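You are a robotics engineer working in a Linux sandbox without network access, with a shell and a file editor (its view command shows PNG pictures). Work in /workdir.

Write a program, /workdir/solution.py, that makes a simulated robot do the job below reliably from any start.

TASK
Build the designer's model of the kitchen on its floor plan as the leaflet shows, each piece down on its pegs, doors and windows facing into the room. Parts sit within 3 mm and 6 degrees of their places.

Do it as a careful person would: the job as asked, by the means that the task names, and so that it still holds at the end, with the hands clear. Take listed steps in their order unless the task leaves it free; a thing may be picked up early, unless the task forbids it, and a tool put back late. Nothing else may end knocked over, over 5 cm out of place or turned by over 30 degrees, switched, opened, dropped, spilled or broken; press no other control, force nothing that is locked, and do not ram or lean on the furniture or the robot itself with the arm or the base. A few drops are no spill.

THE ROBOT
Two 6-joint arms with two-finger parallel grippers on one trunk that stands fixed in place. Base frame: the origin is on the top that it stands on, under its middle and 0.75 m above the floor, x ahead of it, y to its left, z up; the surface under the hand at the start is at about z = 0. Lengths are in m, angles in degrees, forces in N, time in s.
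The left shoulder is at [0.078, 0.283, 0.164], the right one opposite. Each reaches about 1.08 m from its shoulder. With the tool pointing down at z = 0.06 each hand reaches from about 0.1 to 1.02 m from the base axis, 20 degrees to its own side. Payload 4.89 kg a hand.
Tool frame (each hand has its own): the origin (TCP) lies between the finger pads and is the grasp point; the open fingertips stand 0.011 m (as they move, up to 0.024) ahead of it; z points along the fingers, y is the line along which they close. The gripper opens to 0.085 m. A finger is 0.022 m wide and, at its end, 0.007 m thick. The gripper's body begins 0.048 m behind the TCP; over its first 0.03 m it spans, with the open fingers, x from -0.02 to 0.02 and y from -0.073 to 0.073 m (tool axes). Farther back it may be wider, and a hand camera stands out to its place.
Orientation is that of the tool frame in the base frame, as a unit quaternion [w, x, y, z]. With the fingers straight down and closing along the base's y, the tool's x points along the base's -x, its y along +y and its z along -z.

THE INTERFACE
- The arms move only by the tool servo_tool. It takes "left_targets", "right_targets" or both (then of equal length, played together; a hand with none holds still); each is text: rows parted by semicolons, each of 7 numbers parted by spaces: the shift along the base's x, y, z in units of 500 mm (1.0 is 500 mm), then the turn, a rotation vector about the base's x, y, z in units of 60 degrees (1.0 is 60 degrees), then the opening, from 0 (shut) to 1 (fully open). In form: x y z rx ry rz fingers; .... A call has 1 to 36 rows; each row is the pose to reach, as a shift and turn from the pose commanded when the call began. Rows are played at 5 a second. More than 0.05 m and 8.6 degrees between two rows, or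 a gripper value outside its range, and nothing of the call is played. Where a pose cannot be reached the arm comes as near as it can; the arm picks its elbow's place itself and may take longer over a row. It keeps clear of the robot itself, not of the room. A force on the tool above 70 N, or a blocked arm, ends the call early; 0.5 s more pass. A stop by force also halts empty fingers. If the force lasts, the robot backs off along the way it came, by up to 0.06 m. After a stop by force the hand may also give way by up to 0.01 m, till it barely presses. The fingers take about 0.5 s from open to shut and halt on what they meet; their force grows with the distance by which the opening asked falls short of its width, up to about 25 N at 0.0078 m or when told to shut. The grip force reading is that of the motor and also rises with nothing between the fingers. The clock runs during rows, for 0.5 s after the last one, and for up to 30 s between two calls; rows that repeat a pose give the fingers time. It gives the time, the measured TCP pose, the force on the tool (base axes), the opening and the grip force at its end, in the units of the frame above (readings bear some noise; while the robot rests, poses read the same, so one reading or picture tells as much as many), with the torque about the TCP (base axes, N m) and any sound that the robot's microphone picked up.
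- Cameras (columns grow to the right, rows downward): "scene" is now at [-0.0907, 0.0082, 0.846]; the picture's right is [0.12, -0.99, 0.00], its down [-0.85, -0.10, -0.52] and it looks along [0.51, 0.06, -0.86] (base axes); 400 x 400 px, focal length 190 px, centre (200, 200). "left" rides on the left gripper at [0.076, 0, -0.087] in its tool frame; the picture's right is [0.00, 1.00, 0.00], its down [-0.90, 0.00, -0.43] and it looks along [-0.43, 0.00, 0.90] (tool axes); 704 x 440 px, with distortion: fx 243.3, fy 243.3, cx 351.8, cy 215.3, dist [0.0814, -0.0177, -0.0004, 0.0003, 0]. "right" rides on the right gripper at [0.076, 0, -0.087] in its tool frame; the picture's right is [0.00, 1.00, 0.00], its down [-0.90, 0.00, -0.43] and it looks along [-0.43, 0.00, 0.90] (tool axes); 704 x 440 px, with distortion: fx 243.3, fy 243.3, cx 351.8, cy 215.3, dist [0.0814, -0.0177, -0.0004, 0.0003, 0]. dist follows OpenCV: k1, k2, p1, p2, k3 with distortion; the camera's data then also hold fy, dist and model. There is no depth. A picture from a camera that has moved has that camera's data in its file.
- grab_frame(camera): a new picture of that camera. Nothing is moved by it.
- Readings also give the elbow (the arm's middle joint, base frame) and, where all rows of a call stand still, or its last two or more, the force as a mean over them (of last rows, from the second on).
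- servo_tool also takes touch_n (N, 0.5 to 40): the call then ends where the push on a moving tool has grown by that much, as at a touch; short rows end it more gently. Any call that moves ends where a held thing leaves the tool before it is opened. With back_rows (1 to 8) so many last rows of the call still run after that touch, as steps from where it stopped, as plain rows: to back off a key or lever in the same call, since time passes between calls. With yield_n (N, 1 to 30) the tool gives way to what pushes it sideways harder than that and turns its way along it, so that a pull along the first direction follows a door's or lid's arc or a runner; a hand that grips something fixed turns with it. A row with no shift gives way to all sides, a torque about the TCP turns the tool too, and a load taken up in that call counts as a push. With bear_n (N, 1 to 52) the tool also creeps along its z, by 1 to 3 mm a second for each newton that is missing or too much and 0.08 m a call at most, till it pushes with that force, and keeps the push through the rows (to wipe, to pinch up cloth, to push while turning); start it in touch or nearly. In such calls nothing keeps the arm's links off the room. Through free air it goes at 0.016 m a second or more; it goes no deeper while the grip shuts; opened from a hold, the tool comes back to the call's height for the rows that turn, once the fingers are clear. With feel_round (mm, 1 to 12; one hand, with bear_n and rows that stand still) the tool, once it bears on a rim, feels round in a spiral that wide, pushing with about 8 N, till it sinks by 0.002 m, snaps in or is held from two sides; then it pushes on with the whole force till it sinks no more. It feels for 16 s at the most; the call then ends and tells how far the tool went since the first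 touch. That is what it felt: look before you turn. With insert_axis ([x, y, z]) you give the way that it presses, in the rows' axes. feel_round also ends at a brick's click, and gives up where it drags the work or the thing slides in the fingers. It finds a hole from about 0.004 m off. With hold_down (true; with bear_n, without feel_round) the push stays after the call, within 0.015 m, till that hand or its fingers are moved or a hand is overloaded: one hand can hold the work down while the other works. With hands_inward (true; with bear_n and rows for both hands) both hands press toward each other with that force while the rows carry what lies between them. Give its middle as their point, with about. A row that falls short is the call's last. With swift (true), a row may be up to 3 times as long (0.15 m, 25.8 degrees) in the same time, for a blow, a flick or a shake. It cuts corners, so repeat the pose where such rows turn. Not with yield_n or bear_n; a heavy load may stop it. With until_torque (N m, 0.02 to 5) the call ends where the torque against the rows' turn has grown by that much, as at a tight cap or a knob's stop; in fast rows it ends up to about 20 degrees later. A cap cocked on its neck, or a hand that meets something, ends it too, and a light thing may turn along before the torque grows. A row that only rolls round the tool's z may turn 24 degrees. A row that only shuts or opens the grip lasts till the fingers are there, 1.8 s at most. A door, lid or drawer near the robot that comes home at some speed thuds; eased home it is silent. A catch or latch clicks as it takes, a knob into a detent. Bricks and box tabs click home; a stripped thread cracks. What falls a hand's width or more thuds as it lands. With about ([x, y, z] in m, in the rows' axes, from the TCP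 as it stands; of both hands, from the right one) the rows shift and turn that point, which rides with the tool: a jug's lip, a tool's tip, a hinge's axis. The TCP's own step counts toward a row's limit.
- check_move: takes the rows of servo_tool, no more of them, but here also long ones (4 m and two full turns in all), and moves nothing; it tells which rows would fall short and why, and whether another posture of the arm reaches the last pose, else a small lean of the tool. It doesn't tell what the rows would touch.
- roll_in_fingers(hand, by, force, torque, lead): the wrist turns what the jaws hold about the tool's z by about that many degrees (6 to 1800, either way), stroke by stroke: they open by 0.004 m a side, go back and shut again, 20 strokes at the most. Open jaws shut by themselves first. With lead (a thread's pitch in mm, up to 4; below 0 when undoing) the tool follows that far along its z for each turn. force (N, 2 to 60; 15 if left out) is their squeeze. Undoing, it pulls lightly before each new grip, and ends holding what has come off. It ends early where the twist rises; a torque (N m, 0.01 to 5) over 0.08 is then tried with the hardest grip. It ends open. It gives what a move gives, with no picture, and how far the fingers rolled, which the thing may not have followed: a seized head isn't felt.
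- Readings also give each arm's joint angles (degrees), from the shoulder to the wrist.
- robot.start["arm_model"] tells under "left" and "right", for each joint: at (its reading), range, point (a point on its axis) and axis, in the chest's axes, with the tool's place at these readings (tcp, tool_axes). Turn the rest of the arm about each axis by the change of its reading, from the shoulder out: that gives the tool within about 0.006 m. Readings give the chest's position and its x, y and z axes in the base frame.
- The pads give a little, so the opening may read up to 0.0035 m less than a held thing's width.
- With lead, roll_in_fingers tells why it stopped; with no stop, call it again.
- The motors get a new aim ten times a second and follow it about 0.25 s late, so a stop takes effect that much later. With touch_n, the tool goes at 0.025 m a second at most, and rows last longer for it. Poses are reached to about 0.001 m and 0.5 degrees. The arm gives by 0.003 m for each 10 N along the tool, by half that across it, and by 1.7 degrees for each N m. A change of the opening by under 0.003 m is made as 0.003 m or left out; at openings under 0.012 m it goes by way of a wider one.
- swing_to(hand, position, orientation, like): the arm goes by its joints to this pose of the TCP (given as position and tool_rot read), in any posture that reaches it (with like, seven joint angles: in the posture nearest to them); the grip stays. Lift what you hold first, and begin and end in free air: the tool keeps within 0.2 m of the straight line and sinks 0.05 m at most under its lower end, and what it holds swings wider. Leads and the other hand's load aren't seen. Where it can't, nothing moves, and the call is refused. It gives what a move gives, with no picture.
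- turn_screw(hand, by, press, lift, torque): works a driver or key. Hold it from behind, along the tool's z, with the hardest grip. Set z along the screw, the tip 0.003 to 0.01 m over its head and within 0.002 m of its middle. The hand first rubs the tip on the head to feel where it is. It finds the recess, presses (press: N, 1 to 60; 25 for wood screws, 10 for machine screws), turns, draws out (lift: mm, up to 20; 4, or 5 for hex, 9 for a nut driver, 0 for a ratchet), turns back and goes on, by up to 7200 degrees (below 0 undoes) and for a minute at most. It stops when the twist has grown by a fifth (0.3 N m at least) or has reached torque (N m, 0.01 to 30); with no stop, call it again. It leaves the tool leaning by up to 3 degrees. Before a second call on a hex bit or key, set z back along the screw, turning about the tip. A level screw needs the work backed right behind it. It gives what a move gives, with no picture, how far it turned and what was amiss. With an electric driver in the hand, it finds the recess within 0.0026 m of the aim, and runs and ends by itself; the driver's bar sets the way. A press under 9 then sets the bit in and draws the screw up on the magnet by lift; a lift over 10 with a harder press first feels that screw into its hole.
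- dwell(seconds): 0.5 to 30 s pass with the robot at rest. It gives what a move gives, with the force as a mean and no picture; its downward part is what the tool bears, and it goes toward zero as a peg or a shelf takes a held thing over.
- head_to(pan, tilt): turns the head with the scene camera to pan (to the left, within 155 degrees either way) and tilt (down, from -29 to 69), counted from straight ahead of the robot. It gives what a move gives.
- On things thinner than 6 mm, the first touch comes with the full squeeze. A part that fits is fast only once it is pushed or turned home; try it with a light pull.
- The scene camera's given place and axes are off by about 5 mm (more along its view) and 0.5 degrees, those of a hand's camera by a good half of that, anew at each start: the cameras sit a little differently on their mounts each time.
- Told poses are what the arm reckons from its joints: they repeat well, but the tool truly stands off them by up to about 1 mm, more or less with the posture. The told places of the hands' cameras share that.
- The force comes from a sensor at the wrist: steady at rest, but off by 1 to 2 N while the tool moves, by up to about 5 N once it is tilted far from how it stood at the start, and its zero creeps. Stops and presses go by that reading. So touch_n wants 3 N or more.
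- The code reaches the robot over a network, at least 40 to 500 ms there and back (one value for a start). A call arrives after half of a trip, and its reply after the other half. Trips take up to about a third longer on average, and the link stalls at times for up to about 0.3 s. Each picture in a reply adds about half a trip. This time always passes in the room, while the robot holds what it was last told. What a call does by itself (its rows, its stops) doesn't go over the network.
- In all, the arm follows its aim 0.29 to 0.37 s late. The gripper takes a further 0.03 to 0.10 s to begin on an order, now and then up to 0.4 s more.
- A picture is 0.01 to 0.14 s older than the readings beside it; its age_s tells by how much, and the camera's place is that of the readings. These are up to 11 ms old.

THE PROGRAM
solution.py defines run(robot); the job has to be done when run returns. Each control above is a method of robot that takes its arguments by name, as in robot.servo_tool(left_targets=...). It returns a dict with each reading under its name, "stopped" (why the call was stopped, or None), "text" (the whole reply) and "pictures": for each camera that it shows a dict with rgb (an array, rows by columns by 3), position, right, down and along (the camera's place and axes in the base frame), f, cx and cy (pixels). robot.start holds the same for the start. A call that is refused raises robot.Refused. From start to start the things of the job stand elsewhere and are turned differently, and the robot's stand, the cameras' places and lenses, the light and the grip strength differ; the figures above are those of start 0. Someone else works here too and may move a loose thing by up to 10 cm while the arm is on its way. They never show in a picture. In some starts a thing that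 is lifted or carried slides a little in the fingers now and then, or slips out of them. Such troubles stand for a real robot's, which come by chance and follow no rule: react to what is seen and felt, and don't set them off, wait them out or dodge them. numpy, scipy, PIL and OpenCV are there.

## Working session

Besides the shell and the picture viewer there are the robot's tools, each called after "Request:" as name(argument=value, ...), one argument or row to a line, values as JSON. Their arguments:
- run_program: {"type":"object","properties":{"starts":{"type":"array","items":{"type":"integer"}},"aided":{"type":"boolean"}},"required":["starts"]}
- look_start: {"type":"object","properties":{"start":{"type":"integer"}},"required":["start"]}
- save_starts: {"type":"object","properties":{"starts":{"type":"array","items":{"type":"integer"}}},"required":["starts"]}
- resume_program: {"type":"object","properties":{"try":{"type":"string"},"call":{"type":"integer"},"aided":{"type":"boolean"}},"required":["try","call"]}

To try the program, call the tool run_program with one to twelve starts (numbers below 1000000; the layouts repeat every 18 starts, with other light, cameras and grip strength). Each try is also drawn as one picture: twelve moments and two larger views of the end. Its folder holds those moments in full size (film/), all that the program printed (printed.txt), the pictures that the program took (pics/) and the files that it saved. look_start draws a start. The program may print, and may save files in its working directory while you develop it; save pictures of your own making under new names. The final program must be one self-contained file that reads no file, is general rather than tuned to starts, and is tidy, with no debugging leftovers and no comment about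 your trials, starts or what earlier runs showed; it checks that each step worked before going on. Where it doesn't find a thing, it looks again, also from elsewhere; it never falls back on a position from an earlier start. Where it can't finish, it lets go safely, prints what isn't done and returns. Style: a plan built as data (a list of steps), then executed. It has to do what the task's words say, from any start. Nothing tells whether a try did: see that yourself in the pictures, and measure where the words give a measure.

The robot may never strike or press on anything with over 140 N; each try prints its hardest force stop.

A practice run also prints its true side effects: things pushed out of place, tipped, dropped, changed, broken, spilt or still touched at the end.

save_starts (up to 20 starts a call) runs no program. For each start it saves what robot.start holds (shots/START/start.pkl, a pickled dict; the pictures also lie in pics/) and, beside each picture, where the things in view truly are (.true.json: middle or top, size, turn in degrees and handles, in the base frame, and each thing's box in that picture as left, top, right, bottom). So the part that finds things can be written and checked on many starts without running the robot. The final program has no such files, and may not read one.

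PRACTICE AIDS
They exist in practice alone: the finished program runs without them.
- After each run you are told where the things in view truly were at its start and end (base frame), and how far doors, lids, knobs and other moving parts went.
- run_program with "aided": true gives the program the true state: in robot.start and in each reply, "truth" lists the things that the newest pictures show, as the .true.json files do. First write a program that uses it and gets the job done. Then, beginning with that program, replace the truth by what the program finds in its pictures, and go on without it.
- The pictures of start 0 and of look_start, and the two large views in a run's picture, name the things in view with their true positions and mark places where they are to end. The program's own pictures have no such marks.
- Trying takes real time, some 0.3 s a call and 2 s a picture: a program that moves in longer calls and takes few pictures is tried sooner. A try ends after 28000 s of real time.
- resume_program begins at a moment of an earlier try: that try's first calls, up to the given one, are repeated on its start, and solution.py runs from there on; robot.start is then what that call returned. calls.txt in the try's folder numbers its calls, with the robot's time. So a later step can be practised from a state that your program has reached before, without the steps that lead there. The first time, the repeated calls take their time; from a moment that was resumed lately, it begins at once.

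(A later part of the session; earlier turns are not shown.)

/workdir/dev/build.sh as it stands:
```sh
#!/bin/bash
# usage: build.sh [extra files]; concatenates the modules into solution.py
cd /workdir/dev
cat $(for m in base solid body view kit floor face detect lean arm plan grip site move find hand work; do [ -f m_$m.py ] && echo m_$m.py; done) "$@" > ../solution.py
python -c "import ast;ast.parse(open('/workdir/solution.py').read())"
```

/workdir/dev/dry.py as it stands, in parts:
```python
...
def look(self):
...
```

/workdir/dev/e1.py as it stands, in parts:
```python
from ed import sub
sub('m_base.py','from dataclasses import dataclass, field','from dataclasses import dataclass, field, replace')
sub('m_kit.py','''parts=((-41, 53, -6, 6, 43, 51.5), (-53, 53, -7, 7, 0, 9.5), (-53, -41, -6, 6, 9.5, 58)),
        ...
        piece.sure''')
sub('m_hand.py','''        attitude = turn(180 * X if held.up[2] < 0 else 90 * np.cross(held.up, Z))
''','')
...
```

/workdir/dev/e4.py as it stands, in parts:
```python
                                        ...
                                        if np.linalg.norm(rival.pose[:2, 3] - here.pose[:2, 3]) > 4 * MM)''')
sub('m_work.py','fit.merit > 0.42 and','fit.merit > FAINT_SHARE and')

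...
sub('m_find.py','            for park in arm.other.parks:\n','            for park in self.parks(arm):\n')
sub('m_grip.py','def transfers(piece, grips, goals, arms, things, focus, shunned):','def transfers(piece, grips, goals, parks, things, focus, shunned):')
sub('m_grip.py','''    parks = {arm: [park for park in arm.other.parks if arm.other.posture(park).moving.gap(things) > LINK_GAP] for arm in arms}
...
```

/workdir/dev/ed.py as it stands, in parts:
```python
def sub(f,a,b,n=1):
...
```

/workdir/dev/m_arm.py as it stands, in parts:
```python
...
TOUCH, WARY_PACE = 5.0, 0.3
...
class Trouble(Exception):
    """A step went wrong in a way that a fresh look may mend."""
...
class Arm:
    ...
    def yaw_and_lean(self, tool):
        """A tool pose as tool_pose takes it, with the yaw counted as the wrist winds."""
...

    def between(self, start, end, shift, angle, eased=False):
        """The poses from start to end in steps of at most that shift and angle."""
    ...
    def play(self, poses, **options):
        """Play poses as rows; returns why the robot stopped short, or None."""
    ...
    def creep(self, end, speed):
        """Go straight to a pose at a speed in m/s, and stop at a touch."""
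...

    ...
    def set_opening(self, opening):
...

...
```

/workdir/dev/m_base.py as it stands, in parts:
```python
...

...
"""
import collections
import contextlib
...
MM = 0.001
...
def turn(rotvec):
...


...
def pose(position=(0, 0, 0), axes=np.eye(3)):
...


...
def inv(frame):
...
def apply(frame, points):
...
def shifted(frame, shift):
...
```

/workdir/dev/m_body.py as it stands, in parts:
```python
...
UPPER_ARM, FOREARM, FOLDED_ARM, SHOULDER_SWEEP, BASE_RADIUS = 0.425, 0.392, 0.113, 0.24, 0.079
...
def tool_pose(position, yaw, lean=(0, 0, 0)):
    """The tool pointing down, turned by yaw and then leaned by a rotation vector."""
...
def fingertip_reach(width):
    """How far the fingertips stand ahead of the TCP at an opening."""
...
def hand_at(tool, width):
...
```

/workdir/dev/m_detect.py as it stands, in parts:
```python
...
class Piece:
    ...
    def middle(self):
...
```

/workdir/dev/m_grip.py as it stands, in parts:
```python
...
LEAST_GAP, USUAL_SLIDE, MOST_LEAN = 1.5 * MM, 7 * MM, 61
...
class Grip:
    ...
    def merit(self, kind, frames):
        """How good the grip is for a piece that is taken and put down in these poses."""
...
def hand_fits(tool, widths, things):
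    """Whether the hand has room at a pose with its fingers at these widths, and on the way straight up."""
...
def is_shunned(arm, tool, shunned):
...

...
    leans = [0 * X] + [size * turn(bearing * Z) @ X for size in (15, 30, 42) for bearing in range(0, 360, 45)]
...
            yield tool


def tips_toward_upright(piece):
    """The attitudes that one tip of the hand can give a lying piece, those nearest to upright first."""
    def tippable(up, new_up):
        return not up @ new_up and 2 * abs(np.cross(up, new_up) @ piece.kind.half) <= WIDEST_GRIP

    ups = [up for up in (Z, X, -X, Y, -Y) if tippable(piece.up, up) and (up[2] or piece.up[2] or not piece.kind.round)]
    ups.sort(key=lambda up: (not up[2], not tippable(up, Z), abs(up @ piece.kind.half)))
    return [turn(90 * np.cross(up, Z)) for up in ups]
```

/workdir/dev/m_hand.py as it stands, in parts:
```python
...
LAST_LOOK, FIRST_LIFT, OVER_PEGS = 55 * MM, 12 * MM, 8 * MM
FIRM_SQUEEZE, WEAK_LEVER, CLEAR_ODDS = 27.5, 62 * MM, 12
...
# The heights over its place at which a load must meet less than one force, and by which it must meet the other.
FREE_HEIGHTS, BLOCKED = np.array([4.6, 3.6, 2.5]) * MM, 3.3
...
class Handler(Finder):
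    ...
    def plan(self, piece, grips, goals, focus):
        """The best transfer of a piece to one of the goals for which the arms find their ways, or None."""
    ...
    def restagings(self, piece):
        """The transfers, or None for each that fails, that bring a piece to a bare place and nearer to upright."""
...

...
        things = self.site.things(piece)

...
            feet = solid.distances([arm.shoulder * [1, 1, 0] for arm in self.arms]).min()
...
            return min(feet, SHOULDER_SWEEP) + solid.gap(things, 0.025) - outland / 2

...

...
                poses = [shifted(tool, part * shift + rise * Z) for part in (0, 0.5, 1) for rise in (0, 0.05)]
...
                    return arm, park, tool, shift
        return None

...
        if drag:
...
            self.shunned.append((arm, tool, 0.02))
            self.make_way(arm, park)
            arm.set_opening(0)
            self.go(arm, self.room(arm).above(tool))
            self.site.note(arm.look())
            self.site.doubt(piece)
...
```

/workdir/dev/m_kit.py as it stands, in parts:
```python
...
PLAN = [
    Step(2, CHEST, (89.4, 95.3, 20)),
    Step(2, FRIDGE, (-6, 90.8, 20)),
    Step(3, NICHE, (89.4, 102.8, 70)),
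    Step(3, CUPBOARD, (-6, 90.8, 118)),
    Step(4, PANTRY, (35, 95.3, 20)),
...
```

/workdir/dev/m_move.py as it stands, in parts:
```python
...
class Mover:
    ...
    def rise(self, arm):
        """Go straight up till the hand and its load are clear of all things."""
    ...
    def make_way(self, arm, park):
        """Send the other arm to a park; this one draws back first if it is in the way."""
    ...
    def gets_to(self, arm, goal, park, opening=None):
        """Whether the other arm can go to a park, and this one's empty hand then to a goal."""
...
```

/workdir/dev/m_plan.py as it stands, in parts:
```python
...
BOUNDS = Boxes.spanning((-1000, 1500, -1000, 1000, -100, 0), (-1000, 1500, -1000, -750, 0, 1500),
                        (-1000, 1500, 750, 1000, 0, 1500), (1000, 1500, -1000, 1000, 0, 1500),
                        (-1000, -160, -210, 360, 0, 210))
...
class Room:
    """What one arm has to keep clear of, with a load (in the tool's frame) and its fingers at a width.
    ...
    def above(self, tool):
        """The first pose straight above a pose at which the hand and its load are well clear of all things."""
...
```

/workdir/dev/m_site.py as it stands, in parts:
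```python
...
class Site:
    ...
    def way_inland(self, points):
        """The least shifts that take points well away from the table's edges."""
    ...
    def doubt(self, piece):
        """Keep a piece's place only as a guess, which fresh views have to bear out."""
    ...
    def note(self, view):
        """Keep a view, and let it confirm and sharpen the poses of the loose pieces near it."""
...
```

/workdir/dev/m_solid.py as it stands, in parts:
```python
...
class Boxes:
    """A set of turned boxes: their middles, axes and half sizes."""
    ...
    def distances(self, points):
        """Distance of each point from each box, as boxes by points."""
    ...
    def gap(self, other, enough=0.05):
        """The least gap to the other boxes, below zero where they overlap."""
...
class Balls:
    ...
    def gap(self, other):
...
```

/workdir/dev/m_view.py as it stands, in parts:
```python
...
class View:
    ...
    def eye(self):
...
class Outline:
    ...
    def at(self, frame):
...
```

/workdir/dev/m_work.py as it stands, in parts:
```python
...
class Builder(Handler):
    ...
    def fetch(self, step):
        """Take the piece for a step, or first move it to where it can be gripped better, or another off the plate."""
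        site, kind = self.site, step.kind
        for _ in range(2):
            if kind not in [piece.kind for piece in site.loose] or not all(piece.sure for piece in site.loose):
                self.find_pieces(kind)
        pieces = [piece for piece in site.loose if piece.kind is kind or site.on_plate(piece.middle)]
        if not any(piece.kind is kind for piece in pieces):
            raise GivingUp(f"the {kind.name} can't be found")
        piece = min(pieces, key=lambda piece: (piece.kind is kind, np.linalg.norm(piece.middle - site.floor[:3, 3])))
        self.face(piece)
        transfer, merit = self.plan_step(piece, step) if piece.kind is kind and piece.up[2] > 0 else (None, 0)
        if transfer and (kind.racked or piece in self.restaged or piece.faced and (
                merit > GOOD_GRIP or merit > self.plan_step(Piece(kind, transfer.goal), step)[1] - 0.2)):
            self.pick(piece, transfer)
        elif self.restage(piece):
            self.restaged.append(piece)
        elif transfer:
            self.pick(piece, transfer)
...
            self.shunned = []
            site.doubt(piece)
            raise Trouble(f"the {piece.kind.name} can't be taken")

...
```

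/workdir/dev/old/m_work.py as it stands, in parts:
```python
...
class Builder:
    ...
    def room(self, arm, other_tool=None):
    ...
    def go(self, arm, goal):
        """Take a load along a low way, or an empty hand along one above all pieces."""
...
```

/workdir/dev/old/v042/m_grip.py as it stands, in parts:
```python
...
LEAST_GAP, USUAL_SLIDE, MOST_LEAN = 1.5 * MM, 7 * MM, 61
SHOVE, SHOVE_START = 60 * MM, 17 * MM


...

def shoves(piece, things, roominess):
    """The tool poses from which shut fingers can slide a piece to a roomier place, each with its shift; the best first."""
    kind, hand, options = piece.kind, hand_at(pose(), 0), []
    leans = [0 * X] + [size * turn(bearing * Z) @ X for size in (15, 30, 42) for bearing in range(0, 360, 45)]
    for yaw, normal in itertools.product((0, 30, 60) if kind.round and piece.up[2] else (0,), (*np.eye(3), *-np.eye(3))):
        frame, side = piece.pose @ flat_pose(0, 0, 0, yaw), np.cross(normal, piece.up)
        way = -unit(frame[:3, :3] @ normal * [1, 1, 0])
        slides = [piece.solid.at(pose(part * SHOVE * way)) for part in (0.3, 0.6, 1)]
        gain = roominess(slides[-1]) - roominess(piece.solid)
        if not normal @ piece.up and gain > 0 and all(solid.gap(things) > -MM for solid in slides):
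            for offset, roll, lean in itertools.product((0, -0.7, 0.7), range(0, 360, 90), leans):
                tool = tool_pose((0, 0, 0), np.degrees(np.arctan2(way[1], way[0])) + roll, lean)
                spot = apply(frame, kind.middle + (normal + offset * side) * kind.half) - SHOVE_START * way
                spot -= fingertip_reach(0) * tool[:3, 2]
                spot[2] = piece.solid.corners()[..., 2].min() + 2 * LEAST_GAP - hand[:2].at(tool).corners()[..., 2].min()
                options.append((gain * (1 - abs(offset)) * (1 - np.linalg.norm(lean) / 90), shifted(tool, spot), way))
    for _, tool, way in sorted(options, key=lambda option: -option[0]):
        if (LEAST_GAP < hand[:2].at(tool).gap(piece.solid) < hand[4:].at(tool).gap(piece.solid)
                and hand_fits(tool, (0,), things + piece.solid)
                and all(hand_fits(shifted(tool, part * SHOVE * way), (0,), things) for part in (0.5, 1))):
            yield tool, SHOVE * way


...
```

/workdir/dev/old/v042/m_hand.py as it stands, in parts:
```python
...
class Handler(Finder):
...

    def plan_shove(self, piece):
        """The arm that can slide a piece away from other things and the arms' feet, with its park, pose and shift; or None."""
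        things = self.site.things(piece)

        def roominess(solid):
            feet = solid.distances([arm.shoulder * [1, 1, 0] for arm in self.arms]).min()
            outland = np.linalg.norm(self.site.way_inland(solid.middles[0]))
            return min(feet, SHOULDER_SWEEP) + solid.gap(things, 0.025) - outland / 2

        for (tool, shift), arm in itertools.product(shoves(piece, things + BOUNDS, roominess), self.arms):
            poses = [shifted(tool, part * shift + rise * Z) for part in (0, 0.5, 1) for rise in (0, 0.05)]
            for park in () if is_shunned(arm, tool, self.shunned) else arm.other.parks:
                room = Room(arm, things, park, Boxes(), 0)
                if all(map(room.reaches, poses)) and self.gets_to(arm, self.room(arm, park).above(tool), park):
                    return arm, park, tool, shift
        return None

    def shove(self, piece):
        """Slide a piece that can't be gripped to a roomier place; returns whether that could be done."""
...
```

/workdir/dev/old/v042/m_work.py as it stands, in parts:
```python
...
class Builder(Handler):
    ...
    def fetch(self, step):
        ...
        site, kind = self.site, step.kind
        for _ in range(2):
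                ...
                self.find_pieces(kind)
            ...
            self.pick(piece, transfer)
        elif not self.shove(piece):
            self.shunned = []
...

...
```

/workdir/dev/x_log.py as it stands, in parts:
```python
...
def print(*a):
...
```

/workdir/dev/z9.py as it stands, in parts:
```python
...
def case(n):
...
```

```bash
cd /workdir; cat dev/m_kit.py dev/m_solid.py dev/m_body.py dev/m_move.py
```

```text
# ----------------------------------------------------------------------------
# The kit and the plan, in mm.  The floor plan's frame lies under the plate's middle, with x to the
# right and y to the back wall; a piece's frame lies under its middle and, once built, has those axes.
# ----------------------------------------------------------------------------

PLATE_SPAN, PLATE_TOP, SHEET_INSET, PEG = (-178, 178, -131, 131), 20, 0.85, 6
NEAR, RIGHT, LEFT = (0, -1, 0), (1, 0, 0), (-1, 0, 0)


def pair(x, y, about=(0, 0)):
    return (about[0] - x, about[1] - y), (about[0] + x, about[1] + y)


def peg_boxes(places, height):
    return Boxes.spanning(*[(x - 2, x + 2, y - 2, y + 2, height, height + PEG) for x, y in places])


def spots(columns, rows, width, height):
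    """Marks of one size on a face, as seen from outside: to the right of its middle line, and up."""
    return tuple((x, y, width, height) for x in columns for y in rows)


@dataclass(frozen=True, eq=False)
class Kind:
    """A kind of piece."""
    name: str
    size: tuple
    holes: tuple
    pegs: tuple = ()
    front: tuple = None      # the side with doors or windows
    marks: tuple = ()        # the dark knobs, seams and panes on that side
    parts: tuple = ()        # its blocks, if it is more than one plain block
    fittings: tuple = ()     # what else stands out from it
    lip: float = 0.0         # how far its top juts out on the near side
    lopsided: bool = False   # it has no doors, but its pegs or else its shape tell which way round it goes
    speckled: bool = None    # whether it is, where that alone tells it from another kind
    round: bool = False
    racked: bool = False     # it comes standing on a peg strip

    def half(self):
        return np.multiply(self.size, MM / 2)

    def middle(self):
        return self.half * Z

    def hole_points(self):
        return np.array([(x, y, 0) for x, y in self.holes]) * MM

    def blocks(self):
        x, y, z = self.size
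        return Boxes.spanning(*(self.parts or [(-x / 2, x / 2, -y / 2, y / 2, 0, z)]))

    def solid(self):
        return self.blocks + peg_boxes(self.pegs, self.size[2]) + Boxes.spanning(*self.fittings)

    def outline(self):
        if self.round:
            return Outline.of_drum(self.half[0], (self.size[2] - 1) * MM)
        plain = Outline.of_blocks(self.blocks, self.solid)
        jutting = np.isclose(plain.points[:, 1], -self.half[1]) & (plain.points[:, 2] > self.half[2] + MM)
        return replace(plain, points=plain.points - self.lip * MM * np.outer(jutting, Y))

    @property
    def free_turns(self):
        """The turns about its upright axis that leave it the same."""
        return range(0, 360, 30) if self.round else (0,) if self.front or self.lopsided else (0, 180)


CHEST = Kind("drawer chest", (79, 33, 50), pair(25, 0), pair(25, 0, (0, 7.5)), NEAR,
             spots((-19.7, 19.7), (12, 26.3, 40.6), 8, 2))
FRIDGE = Kind("fridge", (50, 42, 98), pair(14, 0), pair(14, 0), NEAR, ((-14, 60.5, 10, 16), (-4, 51, 1, 94)))
NICHE = Kind("beadboard niche", (79, 18, 27), pair(25, 0), pair(25, 0), NEAR,
             spots(range(-36, 37, 4), (13.5,), 0.5, 27))
CUPBOARD = Kind("fridge cupboard", (50, 42, 32), pair(14, 0), (), NEAR, spots((-4, 4), (5.7,), 2, 2) + ((0, 16, 0.3, 30),))
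PANTRY = Kind("pantry", (27, 33, 125), pair(0, 8), ((0, 0),), NEAR, spots((0,), (43.5, 55.5), 2, 2))
CHINA = Kind("china cupboard", (79, 22, 47), pair(25, 0, (0, 2)), (), NEAR,
             spots((-29.6, -9.9, 9.9, 29.6), (23.5,), 13.5, 40))
CROWN = Kind("crown molding", (136, 33, 12), pair(54.5, 0), lip=1.4, lopsided=True, speckled=False)
KNEE_WALL = Kind("knee wall", (106, 20, 58), pair(35, 0), pair(35, 0))
ISLAND_BASE = Kind("island base", (48, 118, 43), pair(0, 40), pair(0, 40), RIGHT,
                   spots((-38.7, 0, 38.7), (36.6,), 6.5, 2) + spots((-38.7, 0, 38.7), (27.5,), 2, 2))
SINK_UNIT = Kind("sink unit", (32, 133, 41), pair(0, 45), pair(0, 45), RIGHT,
                 spots((-49.8, -16.6, 16.6, 49.8), (34.8,), 6, 2) + spots((-49.8, -16.6, 16.6, 49.8), (25.7,), 2, 2))
BALUSTRADE = Kind("balustrade", (106, 12, 52), pair(35, 0), lopsided=True,
                  parts=((-41, 53, -6, 6, 42.5, 52), (-53, 53, -7, 7, 0, 10), (-53, -41, -6, 6, 10, 58)),
                  fittings=((-41, 52, -2, 2, 10, 42.5),))
ISLAND_TOP = Kind("island top", (55, 126, 10), pair(0, 40))
COUNTER = Kind("sink counter", (34, 135, 10), pair(0, 45), pair(0, 7, (-2, 48)), lopsided=True, speckled=True,
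               fittings=((-15, -1, -2, 2, 10, 24),))
BIN = Kind("pedal bin", (16, 16, 23), ((0, 0),), round=True)
MICROWAVE = Kind("microwave", (20, 28, 17), pair(0, 7), (), RIGHT,
                 spots((-13.2, 6, 13.2), (8.5,), 1.6, 17) + spots((0,), (1, 16), 28, 2))
ARCH = Kind("arch", (116, 12, 140), pair(48, 0), racked=True,
            parts=((-58, 58, -6, 6, 113, 140), (-58, -38, -6, 6, 0, 113), (38, 58, -6, 6, 0, 113)),
            fittings=((-38, 38, -5.5, 5.5, 100, 113),))
HUTCH_WALL = Kind("hutch wall", (224, 12, 140), pair(85, 0), racked=True)
PATIO_WALL = Kind("patio door wall", (12, 236, 125), pair(0, 90), (), LEFT, spots((-27, 27), (56.5,), 50, 99), racked=True)
WINDOW_WALL = Kind("window wall", (12, 236, 110), pair(0, 90), (), RIGHT, spots((-75.5, -45.5, -15.5), (80,), 26, 32),
                   racked=True)


@dataclass(frozen=True, eq=False)
class Step:
    """Put a piece of a kind down on its pegs, with its frame at a point of the floor plan's frame."""
    number: int              # the leaflet's; steps of one number may come in any order
    kind: Kind
    at: tuple

    @property
    def pose(self):
        return pose(np.multiply(self.at, MM))

    @property
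    def footprint(self):
        (x, y, _), (width, depth, _) = self.at, self.kind.size
        return x - width / 2, x + width / 2, y - depth / 2, y + depth / 2

    def rests_on(self, other):
        return other.at[2] < self.at[2] and self.kind.blocks.at(self.pose).gap(other.kind.solid.at(other.pose)) < -MM


PLAN = [
    Step(2, CHEST, (89.4, 95.3, 20)),
    Step(2, FRIDGE, (-6, 90.8, 20)),
    Step(3, NICHE, (89.4, 102.8, 70)),
    Step(3, CUPBOARD, (-6, 90.8, 118)),
    Step(4, PANTRY, (35, 95.3, 20)),
    Step(4, CHINA, (89.4, 100.8, 97)),
    Step(4, PANTRY, (143.9, 95.3, 20)),
    Step(5, CROWN, (89.4, 95.3, 145)),
    Step(6, KNEE_WALL, (104.6, -109, 20)),
    Step(6, ISLAND_BASE, (-32.8, -55.2, 20)),
    Step(6, SINK_UNIT, (-140.6, -51.2, 20)),
    Step(7, BALUSTRADE, (104.6, -109, 78)),
    Step(7, ISLAND_TOP, (-32.8, -55.2, 63)),
    Step(7, COUNTER, (-140.6, -51.2, 61)),
    Step(8, BIN, (-139.8, 61.8, 20)),
    Step(8, MICROWAVE, (-142.6, -3.2, 71)),
    Step(9, HUTCH_WALL, (59.3, 119, 20)),
    Step(9, ARCH, (-113.3, 119, 20)),
    Step(10, PATIO_WALL, (165.1, -6, 20)),
    Step(10, WINDOW_WALL, (-165.1, -6, 20)),
]


CORNERS = np.array(list(itertools.product((-1, 1), repeat=3)))


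class Boxes:
    """A set of turned boxes: their middles, axes and half sizes."""

    def __init__(self, middles=(), axes=(), halves=()):
        self.middles = np.reshape(middles, (-1, 3))
        self.axes = np.reshape(axes, (-1, 3, 3))
        self.halves = np.reshape(halves, (-1, 3))

    @classmethod
    def spanning(cls, *spans):
        """Boxes from (x0, x1, y0, y1, z0, z1), given in mm."""
        ends = np.reshape(spans, (-1, 3, 2)) * MM
        return cls(ends.mean(2), [np.eye(3)] * len(ends), np.ptp(ends, axis=2) / 2)

    def __len__(self):
        return len(self.middles)

    def __add__(self, other):
        return Boxes(*(np.concatenate([getattr(self, name), getattr(other, name)])
                       for name in ("middles", "axes", "halves")))

    def __getitem__(self, index):
        return Boxes(self.middles[index], self.axes[index], self.halves[index])

    def at(self, frame):
        return Boxes(apply(frame, self.middles), frame[:3, :3] @ self.axes, self.halves)

    def grown(self, margin):
        return Boxes(self.middles, self.axes, self.halves + margin)

    def widened(self, margin):
        """The boxes grown sideways only."""
        return Boxes(self.middles, self.axes, self.halves + margin * np.sqrt(np.maximum(1 - self.axes[:, 2] ** 2, 0)))

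    def corners(self):
        return self.middles[:, None] + (CORNERS * self.halves[:, None]) @ self.axes.transpose(0, 2, 1)

    def distances(self, points):
        """Distance of each point from each box, as boxes by points."""
        local = (np.reshape(points, (1, -1, 3)) - self.middles[:, None]) @ self.axes
        return np.linalg.norm(np.maximum(np.abs(local) - self.halves[:, None], 0), axis=2)

    def hide(self, eye, points):
        """Which of the points lie behind or inside a box, as seen from the eye."""
        origin = (eye - self.middles)[:, None] @ self.axes
        ways = (points - eye) @ self.axes + 1e-12
        near = (-np.sign(ways) * self.halves[:, None] - origin) / ways
        far = (np.sign(ways) * self.halves[:, None] - origin) / ways
        enter, leave = near.max(2), far.min(2)
        return ((enter < leave) & (enter < 1) & (leave > 0)).any(0)

    def gap(self, other, enough=0.05):
        """The least gap to the other boxes, below zero where they overlap."""
        if not len(self) or not len(other):
            return enough
        reach = np.linalg.norm(self.halves, axis=1)
        theirs, mine = np.nonzero(other.distances(self.middles) - reach < enough)
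        if not len(mine):
            return enough
        first, second = self.axes[mine].transpose(0, 2, 1), other.axes[theirs].transpose(0, 2, 1)
        crossed = unit(np.cross(first[:, :, None], second[:, None]).reshape(-1, 9, 3))
        ways = np.concatenate([first, second, crossed], axis=1)
        apart = np.abs(ways @ (other.middles[theirs] - self.middles[mine])[:, :, None])
        apart -= np.abs(ways @ self.axes[mine]) @ self.halves[mine][:, :, None]
        apart -= np.abs(ways @ other.axes[theirs]) @ other.halves[theirs][:, :, None]
        apart[np.linalg.norm(ways, axis=2) < 0.5] = -np.inf
        return min(enough, apart.max(axis=1).min())


@dataclass
class Balls:
    """A set of balls, which stands for the round links of an arm."""
    middles: np.ndarray
    radii: np.ndarray

    def __add__(self, other):
        return Balls(np.vstack([self.middles, other.middles]), np.r_[self.radii, other.radii])

    def gap(self, other):
        if isinstance(other, Boxes):
            return (other.distances(self.middles) - self.radii).min(initial=1.0)
        apart = np.linalg.norm(self.middles[:, None] - other.middles, axis=2)
        return (apart - self.radii[:, None] - other.radii).min()

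    def hide(self, eye, points):
        """Which of the points lie behind the links, whose joints show slimmer than the room that they take."""
        ways, offsets = unit(points - eye), self.middles - eye
        along = ways @ offsets.T
        aside = (offsets ** 2).sum(1) - along ** 2
        before = along < np.linalg.norm(points - eye, axis=1)[:, None]
        return ((aside < (0.6 * self.radii + 0.019) ** 2) & (along > 0) & before).any(1)


# ----------------------------------------------------------------------------
# The robot's shape
# ----------------------------------------------------------------------------

DOWN = np.diag([-1.0, 1.0, -1.0])
FULL_OPENING = 0.085
WRIST_BEHIND_TCP, WRIST_ASIDE, WRIST_LINK = 0.242, 0.134, 0.1
UPPER_ARM, FOREARM, FOLDED_ARM, SHOULDER_SWEEP, BASE_RADIUS = 0.425, 0.392, 0.113, 0.24, 0.079
CAMERA_AT = np.array([0.076, 0, -0.087])
HEAD_POST = Boxes.spanning((-160, 35, -45, 45, 0, 60), (-160, -48, -14, 14, 0, 900))


def tool_pose(position, yaw, lean=(0, 0, 0)):
    """The tool pointing down, turned by yaw and then leaned by a rotation vector."""
    return pose(position, turn(lean) @ turn(yaw * Z) @ DOWN)


def fingertip_reach(width):
    """How far the fingertips stand ahead of the TCP at an opening."""
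    return np.sqrt(0.0571 ** 2 - (0.0376 - (FULL_OPENING - width) / 2) ** 2) - 0.0323


@functools.lru_cache(maxsize=None)
def hand_boxes(width_mm):
    """The gripper in the tool frame: the two pads first, the camera and its stalk last."""
    half, tip = width_mm / 2, fingertip_reach(width_mm * MM) / MM
    knee = (59, -62 - 0.58 * half)
    bars = [((half + 3.5, tip - 34.5), (half + 3.5, tip - 3.5), 7, 22),
            ((half + 10, tip - 40), (half + 10, tip - 9), 6, 15),
            ((half + 8, tip - 43), (half + 24.5, tip - 52), 13, 28),
            ((half + 7.5, tip - 44), (12.7, -79), 12, 39),
            ((half + 24.5, tip - 52), knee, 13, 28),
            (knee, (30, -86), 14, 20)]
    boxes = Boxes()
    for start, end, thickness, breadth in bars:
        for side in (1, -1):
            ends = np.array([(0, side * y, z) for y, z in (start, end)]) * MM
            way = unit(ends[1] - ends[0])
            size = breadth * MM, thickness * MM, np.linalg.norm(ends[1] - ends[0]) + thickness * MM
            boxes += Boxes(ends.mean(0), np.column_stack([X, np.cross(way, X), way]), np.divide(size, 2))
    return boxes + Boxes.spanning((-15, 15, -22, 22, -104, -49), (-15, 15, -42, 42, -104, -66),
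                                  (-38, 38, -38, 38, -160, -102), (-58, -37, -17, 17, -123, -82),
                                  (37, 66, -4, 4, -126, -104), (62, 97, -12, 12, -118, -81))


def hand_at(tool, width):
    return hand_boxes(round(width / MM)).at(tool)


def tubes(*parts):
    """Balls along tubes, each given by its two ends and its radius."""
    chains = [spaced(start, end, 0.5 * radius) for start, end, radius in parts]
    return Balls(np.vstack(chains), np.repeat([part[2] for part in parts], [len(chain) for chain in chains]))


class Posture:
    """How an arm stands, elbow up, for a tool pose: its plane's heading, its wrist's twist and its links.

    The slack is the reach that it has to spare; below zero, the pose is out of reach.
    """

    def __init__(self, shoulder, tool):
        inward = -np.sign(shoulder[1])
        self.shoulder, self.along = shoulder, tool[:3, 2]
        self.wrist = tool[:3, 3] - WRIST_BEHIND_TCP * self.along
        x, y, _ = self.wrist - shoulder
        radius = np.hypot(x, y)
        heading = np.arctan2(y, x) - inward * np.arcsin(WRIST_ASIDE / max(radius, WRIST_ASIDE))
        across = np.array([-np.sin(heading), np.cos(heading), 0])
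        self.heading, self.aside, self.hinge = np.degrees(heading), inward * across, unit(cross(self.along, across))
        self.twist = np.degrees(np.arctan2(-self.hinge @ tool[:3, 1], -self.hinge @ tool[:3, 0]))
        self.fore_end = self.wrist - WRIST_LINK * self.hinge - WRIST_ASIDE * self.aside
        length = np.linalg.norm(self.fore_end - shoulder)
        chord = (self.fore_end - shoulder) / length
        self.slack = min(radius - WRIST_ASIDE, length - FOLDED_ARM, UPPER_ARM + FOREARM - length,
                         WRIST_BEHIND_TCP * (0.98 - abs(self.along @ across)))
        part = min((length ** 2 + UPPER_ARM ** 2 - FOREARM ** 2) / (2 * length), UPPER_ARM)
        self.elbow = shoulder + part * chord + np.sqrt(UPPER_ARM ** 2 - part ** 2) * cross(chord, across)

    def link(self, start, end, *parts):
        """Tubes on a link, each given in mm by how far along and aside its two ends lie, and by its radius."""
        axes = np.array([unit(end - start), self.aside]) * MM
        return tubes(*((start + first @ axes, start + last @ axes, radius * MM) for first, last, radius in parts))

    def foot(self):
        return self.link(self.shoulder, self.shoulder - Z, ((0, 0), (44, 0), 87), ((128, 0), (135, 0), 100))

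    def upper(self):
        return self.link(self.shoulder, self.elbow, ((-12, 132), (50, 143), 80), ((115, 139), (320, 139), 46),
                         ((395, 164), (411, 116), 82))

    def fore(self):
        return self.link(self.elbow, self.fore_end, ((-11, 25), (67, 5), 65), ((110, 5), (295, 7), 40),
                         ((332, -4), (408, 7), 60))

    def outer(self):
        """The three links of the wrist."""
        fore_end, wrist = self.fore_end, self.wrist
        return tubes((fore_end + 0.05 * self.aside, fore_end + 0.115 * self.aside, 0.04),
                     (wrist - (WRIST_LINK + 0.026) * self.hinge, wrist, 0.041),
                     (wrist - 0.026 * self.along, wrist + 0.08 * self.along, 0.041))

    def moving(self):
        return self.upper + self.fore + self.outer

    @property
    def links(self):
        return self.foot + self.moving


# ----------------------------------------------------------------------------
# Getting about with two arms
# ----------------------------------------------------------------------------

CARRY_PACE, WALL_PACE = 0.55, 0.2


class Mover:
    def __init__(self, robot):
        self.robot, self.site = robot, None
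        self.arms = right, left = Arm(robot, "right"), Arm(robot, "left")
        right.other, left.other = left, right

    def room(self, arm, other_tool=None, opening=None):
        """An arm's room, with the other arm at a pose and the fingers at an opening, or as they stand."""
        things = self.site.things() + arm.other.cargo.at(arm.other.tool if other_tool is None else other_tool)
        room = Room(arm, things, other_tool, arm.cargo, arm.width if arm.load else opening or arm.opening)
        room.allow(arm.aim, other_tool is None)
        return room

    def way(self, arm, goal):
        """A low way for a load, or one above all pieces for an empty hand; or None."""
        return self.room(arm).way(arm.aim, goal, 0 if arm.load else SAFE_HEIGHT)

    def go(self, arm, goal):
        if np.allclose(arm.aim[:3, 3], goal[:3, 3], atol=MM) and np.allclose(arm.aim, goal, atol=0.01):
            return
        way = self.way(arm, goal)
        if way is None:
            raise Trouble(f"the {arm.side} arm finds no way")
        pace = (WALL_PACE if arm.load.piece.kind.racked else CARRY_PACE) if arm.load else 1
        try:
            for corner in way:
                arm.move(corner, pace)
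        except Blocked:
            arm.barred += [] if arm.load else [goal]
            raise

    def rise(self, arm):
        """Go straight up till the hand and its load are clear of all things."""
        end = self.room(arm).above(arm.aim)
        if end[2, 3] > arm.aim[2, 3]:
            arm.move(end, 0.2 if arm.load else 0.4)

    def draw_inland(self, arm):
        """Take a load away from the table's edge while it is still low."""
        room, shift = self.room(arm), self.site.way_inland(arm.aim[:3, 3])
        way = room.plain_way(arm.aim, room.above(shifted(arm.aim, shift)), 0) if np.linalg.norm(shift) > 0.02 else None
        for corner in (way or [])[:2]:
            arm.move(corner, CARRY_PACE)

    def waiting_pose(self, arm, park):
        """Where an arm can wait while the other one goes to a park: where it is, or at a park of its own; or None."""
        other = arm.other
        if np.allclose(other.aim, park, atol=0.01) or self.way(other, park) is not None:
            return arm.aim
        return next((own for own in arm.parks if not arm.load and self.way(arm, own) is not None
                     and self.room(other, own).way(other.aim, park, SAFE_HEIGHT) is not None), None)

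    def make_way(self, arm, park):
        """Send the other arm to a park; this one draws back first if it is in the way."""
        waiting = self.waiting_pose(arm, park)
        if waiting is None:
            raise Trouble(f"the {arm.other.side} arm can't make way")
        self.go(arm, waiting)
        self.go(arm.other, park)

    def gets_to(self, arm, goal, park, opening=None):
        """Whether the other arm can go to a park, and this one's empty hand then to a goal."""
        waiting = self.waiting_pose(arm, park)
        return waiting is not None and self.room(arm, park, opening).way(waiting, goal, SAFE_HEIGHT) is not None

    def parks(self, arm):
        """The parks that the other arm can go to."""
        return (park for park in arm.other.parks if self.waiting_pose(arm, park) is not None)

    def send_off(self, arm):
        """Send the other arm to the first park that it can go to."""
        for park in itertools.islice(self.parks(arm), 1):
            self.make_way(arm, park)
```

```bash
cd /workdir/dev; mkdir -p old/v042; cp m_*.py old/v042/
python - <<'EOF'
import re
from ed import sub
s=open('m_grip.py').read()
a=s.index('def shoves('); b=s.index('def tips_toward_upright')
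s=s[:a]+'''def presses(piece, things):
    """The tool poses in which shut fingertips touch a piece's top; those nearest to its middle and to upright first."""
    kind, options = piece.kind, []
    lengthwise = np.eye(3)[np.argmax(kind.half * (1 - np.abs(piece.up)))]
    leans = [0 * X] + [size * turn(bearing * Z) @ X for size in (15, 30, 42) for bearing in range(0, 360, 45)]
    for offset, yaw, lean in itertools.product((0, -0.45, 0.45, -0.85, 0.85), range(0, 360, 45), leans):
        tool = tool_pose((0, 0, 0), yaw, lean)
        corners = hand_at(tool, 0)[:2].corners().reshape(-1, 3)
        tip = corners[corners[:, 2] < corners[:, 2].min() + 0.2 * MM].mean(0)
        spot = apply(piece.pose, kind.middle + (piece.up + offset * lengthwise) * kind.half)
        options.append((abs(offset) + np.linalg.norm(lean) / 60, shifted(tool, spot - tip)))
    for _, tool in sorted(options, key=lambda option: option[0]):
        if hand_fits(shifted(tool, 2 * LEAST_GAP * Z), (0,), things + piece.solid):
            yield tool


'''+s[b:]
s=s.replace("SHOVE, SHOVE_START = 60 * MM, 17 * MM\n","")
open('m_grip.py','w').write(s)
s=open('m_hand.py').read()
a=s.index('    def plan_shove(')
s=s[:a]+'''    def drags(self, piece):
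        """The free shifts that take a low piece away from other things and the arms' feet; the best first."""
        things = self.site.things(piece)

        def roominess(shift):
            solid = piece.solid.at(pose(shift))
            feet = solid.distances([arm.shoulder * [1, 1, 0] for arm in self.arms]).min()
            outland = np.linalg.norm(self.site.way_inland(piece.middle + shift))
            return min(feet, SHOULDER_SWEEP) + solid.gap(things, 0.025) - outland / 2

        shifts = sorted((DRAG * turn(bearing * Z) @ X for bearing in range(0, 360, 30)), key=roominess, reverse=True)
        return [shift for shift in shifts if piece.middle[2] < TALLEST_DRAGGED / 2 and roominess(shift) > roominess(0 * X)
                and all(piece.solid.at(pose(part * shift)).gap(things + BOUNDS) > -MM for part in (0.3, 0.6, 1))]

    def plan_drag(self, piece):
        """The arm that can drag a piece to a roomier place, with its park, its tool's pose and the shift; or None."""
        things, shifts = self.site.things(piece), self.drags(piece)[:3]
        for tool, arm in itertools.product(presses(piece, things + BOUNDS) if shifts else (), self.arms):
            for shift, park in itertools.product(shifts, () if is_shunned(arm, tool, self.shunned) else arm.other.parks):
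                poses = [shifted(tool, part * shift + rise * Z) for part in (0, 0.5, 1) for rise in (0, 0.05)]
                if (all(map(Room(arm, things, park, Boxes(), 0).reaches, poses))
                        and all(hand_fits(at, (0,), things + BOUNDS) for at in poses[2::2])
                        and self.gets_to(arm, self.room(arm, park).above(tool), park)):
                    return arm, park, tool, shift
        return None

    def drag(self, piece):
        """Slide a piece that can't be gripped under the fingertips to a roomier place; returns whether that could be done."""
        drag = self.plan_drag(piece)
        if drag:
            arm, park, tool, shift = drag
            self.shunned.append((arm, tool, 0.02))
            self.make_way(arm, park)
            arm.set_opening(0)
            self.go(arm, self.room(arm).above(tool))
            self.site.note(arm.look())
            self.site.doubt(piece)
            arm.creep(shifted(tool, OVER_PEGS * Z), 0.025)
            if not arm.play(arm.between(arm.aim, shifted(tool, -5 * MM * Z), MM, 1), touch_n=3):
                raise Trouble(f"the fingers don't feel the {piece.kind.name}")
            pressed = shifted(arm.aim, -DRAG_PRESS * Z)
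            arm.play([pressed] * 2 + arm.between(pressed, shifted(pressed, shift), 3 * MM, 1), touch_n=3 * TOUCH)
            piece.pose = shifted(piece.pose, (arm.aim - pressed)[:3, 3] * [1, 1, 0])
            self.rise(arm)
        return drag is not None
'''
s=s.replace("FIRM_SQUEEZE, WEAK_LEVER, CLEAR_ODDS = 27.5, 62 * MM, 12\n","FIRM_SQUEEZE, WEAK_LEVER, CLEAR_ODDS = 27.5, 62 * MM, 12\nDRAG, DRAG_PRESS, TALLEST_DRAGGED = 55 * MM, 1.5 * MM, 35 * MM\n")
open('m_hand.py','w').write(s)
sub('m_work.py','elif not self.shove(piece):','elif not self.drag(piece):')
s=open('m_base.py').read()
s='''"""Builds the kitchen model on its floor plan.

PLAN lists the leaflet's steps, and Builder.carry_out executes them.  The hands' cameras find the plate
and the pieces by their outlines.  For each step a hand takes the piece, both cameras measure how it is
held, and it is pushed onto its pegs by feel and then seen to stand.  What slips, drops or is moved
meanwhile is looked for and taken again.
"""
'''+s
open('m_base.py','w').write(s)
EOF
cat > z11.py <<'EOF'
from z9 import *
def r1(v,k=1): return np.round(np.asarray(v,float),k).tolist()
for n in eval(sys.argv[1]):
    b,p,a,s,d=case(n)
    for k in range(2):
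        t0=time.time(); r=b.plan_drag(p)
        print(n,p.kind.name,(p.middle-a.shoulder)[:2].round(3),len(b.drags(p)),r and (r[0].side,r1(r[0].yaw_and_lean(r[2])[1],0),r1(apply(inv(p.pose),r[2][:3,3]+fingertip_reach(0)*r[2][:3,2])/MM,0),r1(r[3],3)),round(time.time()-t0),flush=True)
        if not r: break
        arm=r[0]; op=arm.play
        arm.play=lambda poses,**o: (op(poses[:-5],**o),'touch')[1] if o.get('touch_n')==3 else op(poses,**o)
        b.plan_drag=lambda p: r
        b.drag(p); del arm.play, b.plan_drag
        p.sure=True; t=next(filter(None,b.restagings(p)),None); print('   then',t and round(t.grip.merit(p.kind,(p.pose,t.goal)),2),round(time.time()-t0),flush=True)
        if t: break
EOF
cd /workdir; dev/build.sh; export OMP_NUM_THREADS=1 OPENBLAS_NUM_THREADS=1
(timeout 100 python dev/z11.py "[4,2,33]" > /tmp/a.txt 2>&1 &) ; timeout 100 python dev/z11.py "[14,5,8]" > /tmp/b.txt 2>&1; sleep 1; cat /tmp/a.txt /tmp/b.txt
```

```text
4 island top [ 0.065 -0.107] 5 ('left', [42.0, -0.0, 0.0], [5.0, -2.0, 15.0], [0.028, -0.048, 0.0]) 12
   then 0.2 30
14 island top [ 0.068 -0.129] 5 ('left', [21.0, 21.0, -0.0], [5.0, 4.0, 13.0], [-0.0, -0.055, 0.0]) 5
   then -0.09 23
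5 microwave [0.126 0.001] 4 None 18
8 drawer chest [0.008 0.127] 0 None 0
```

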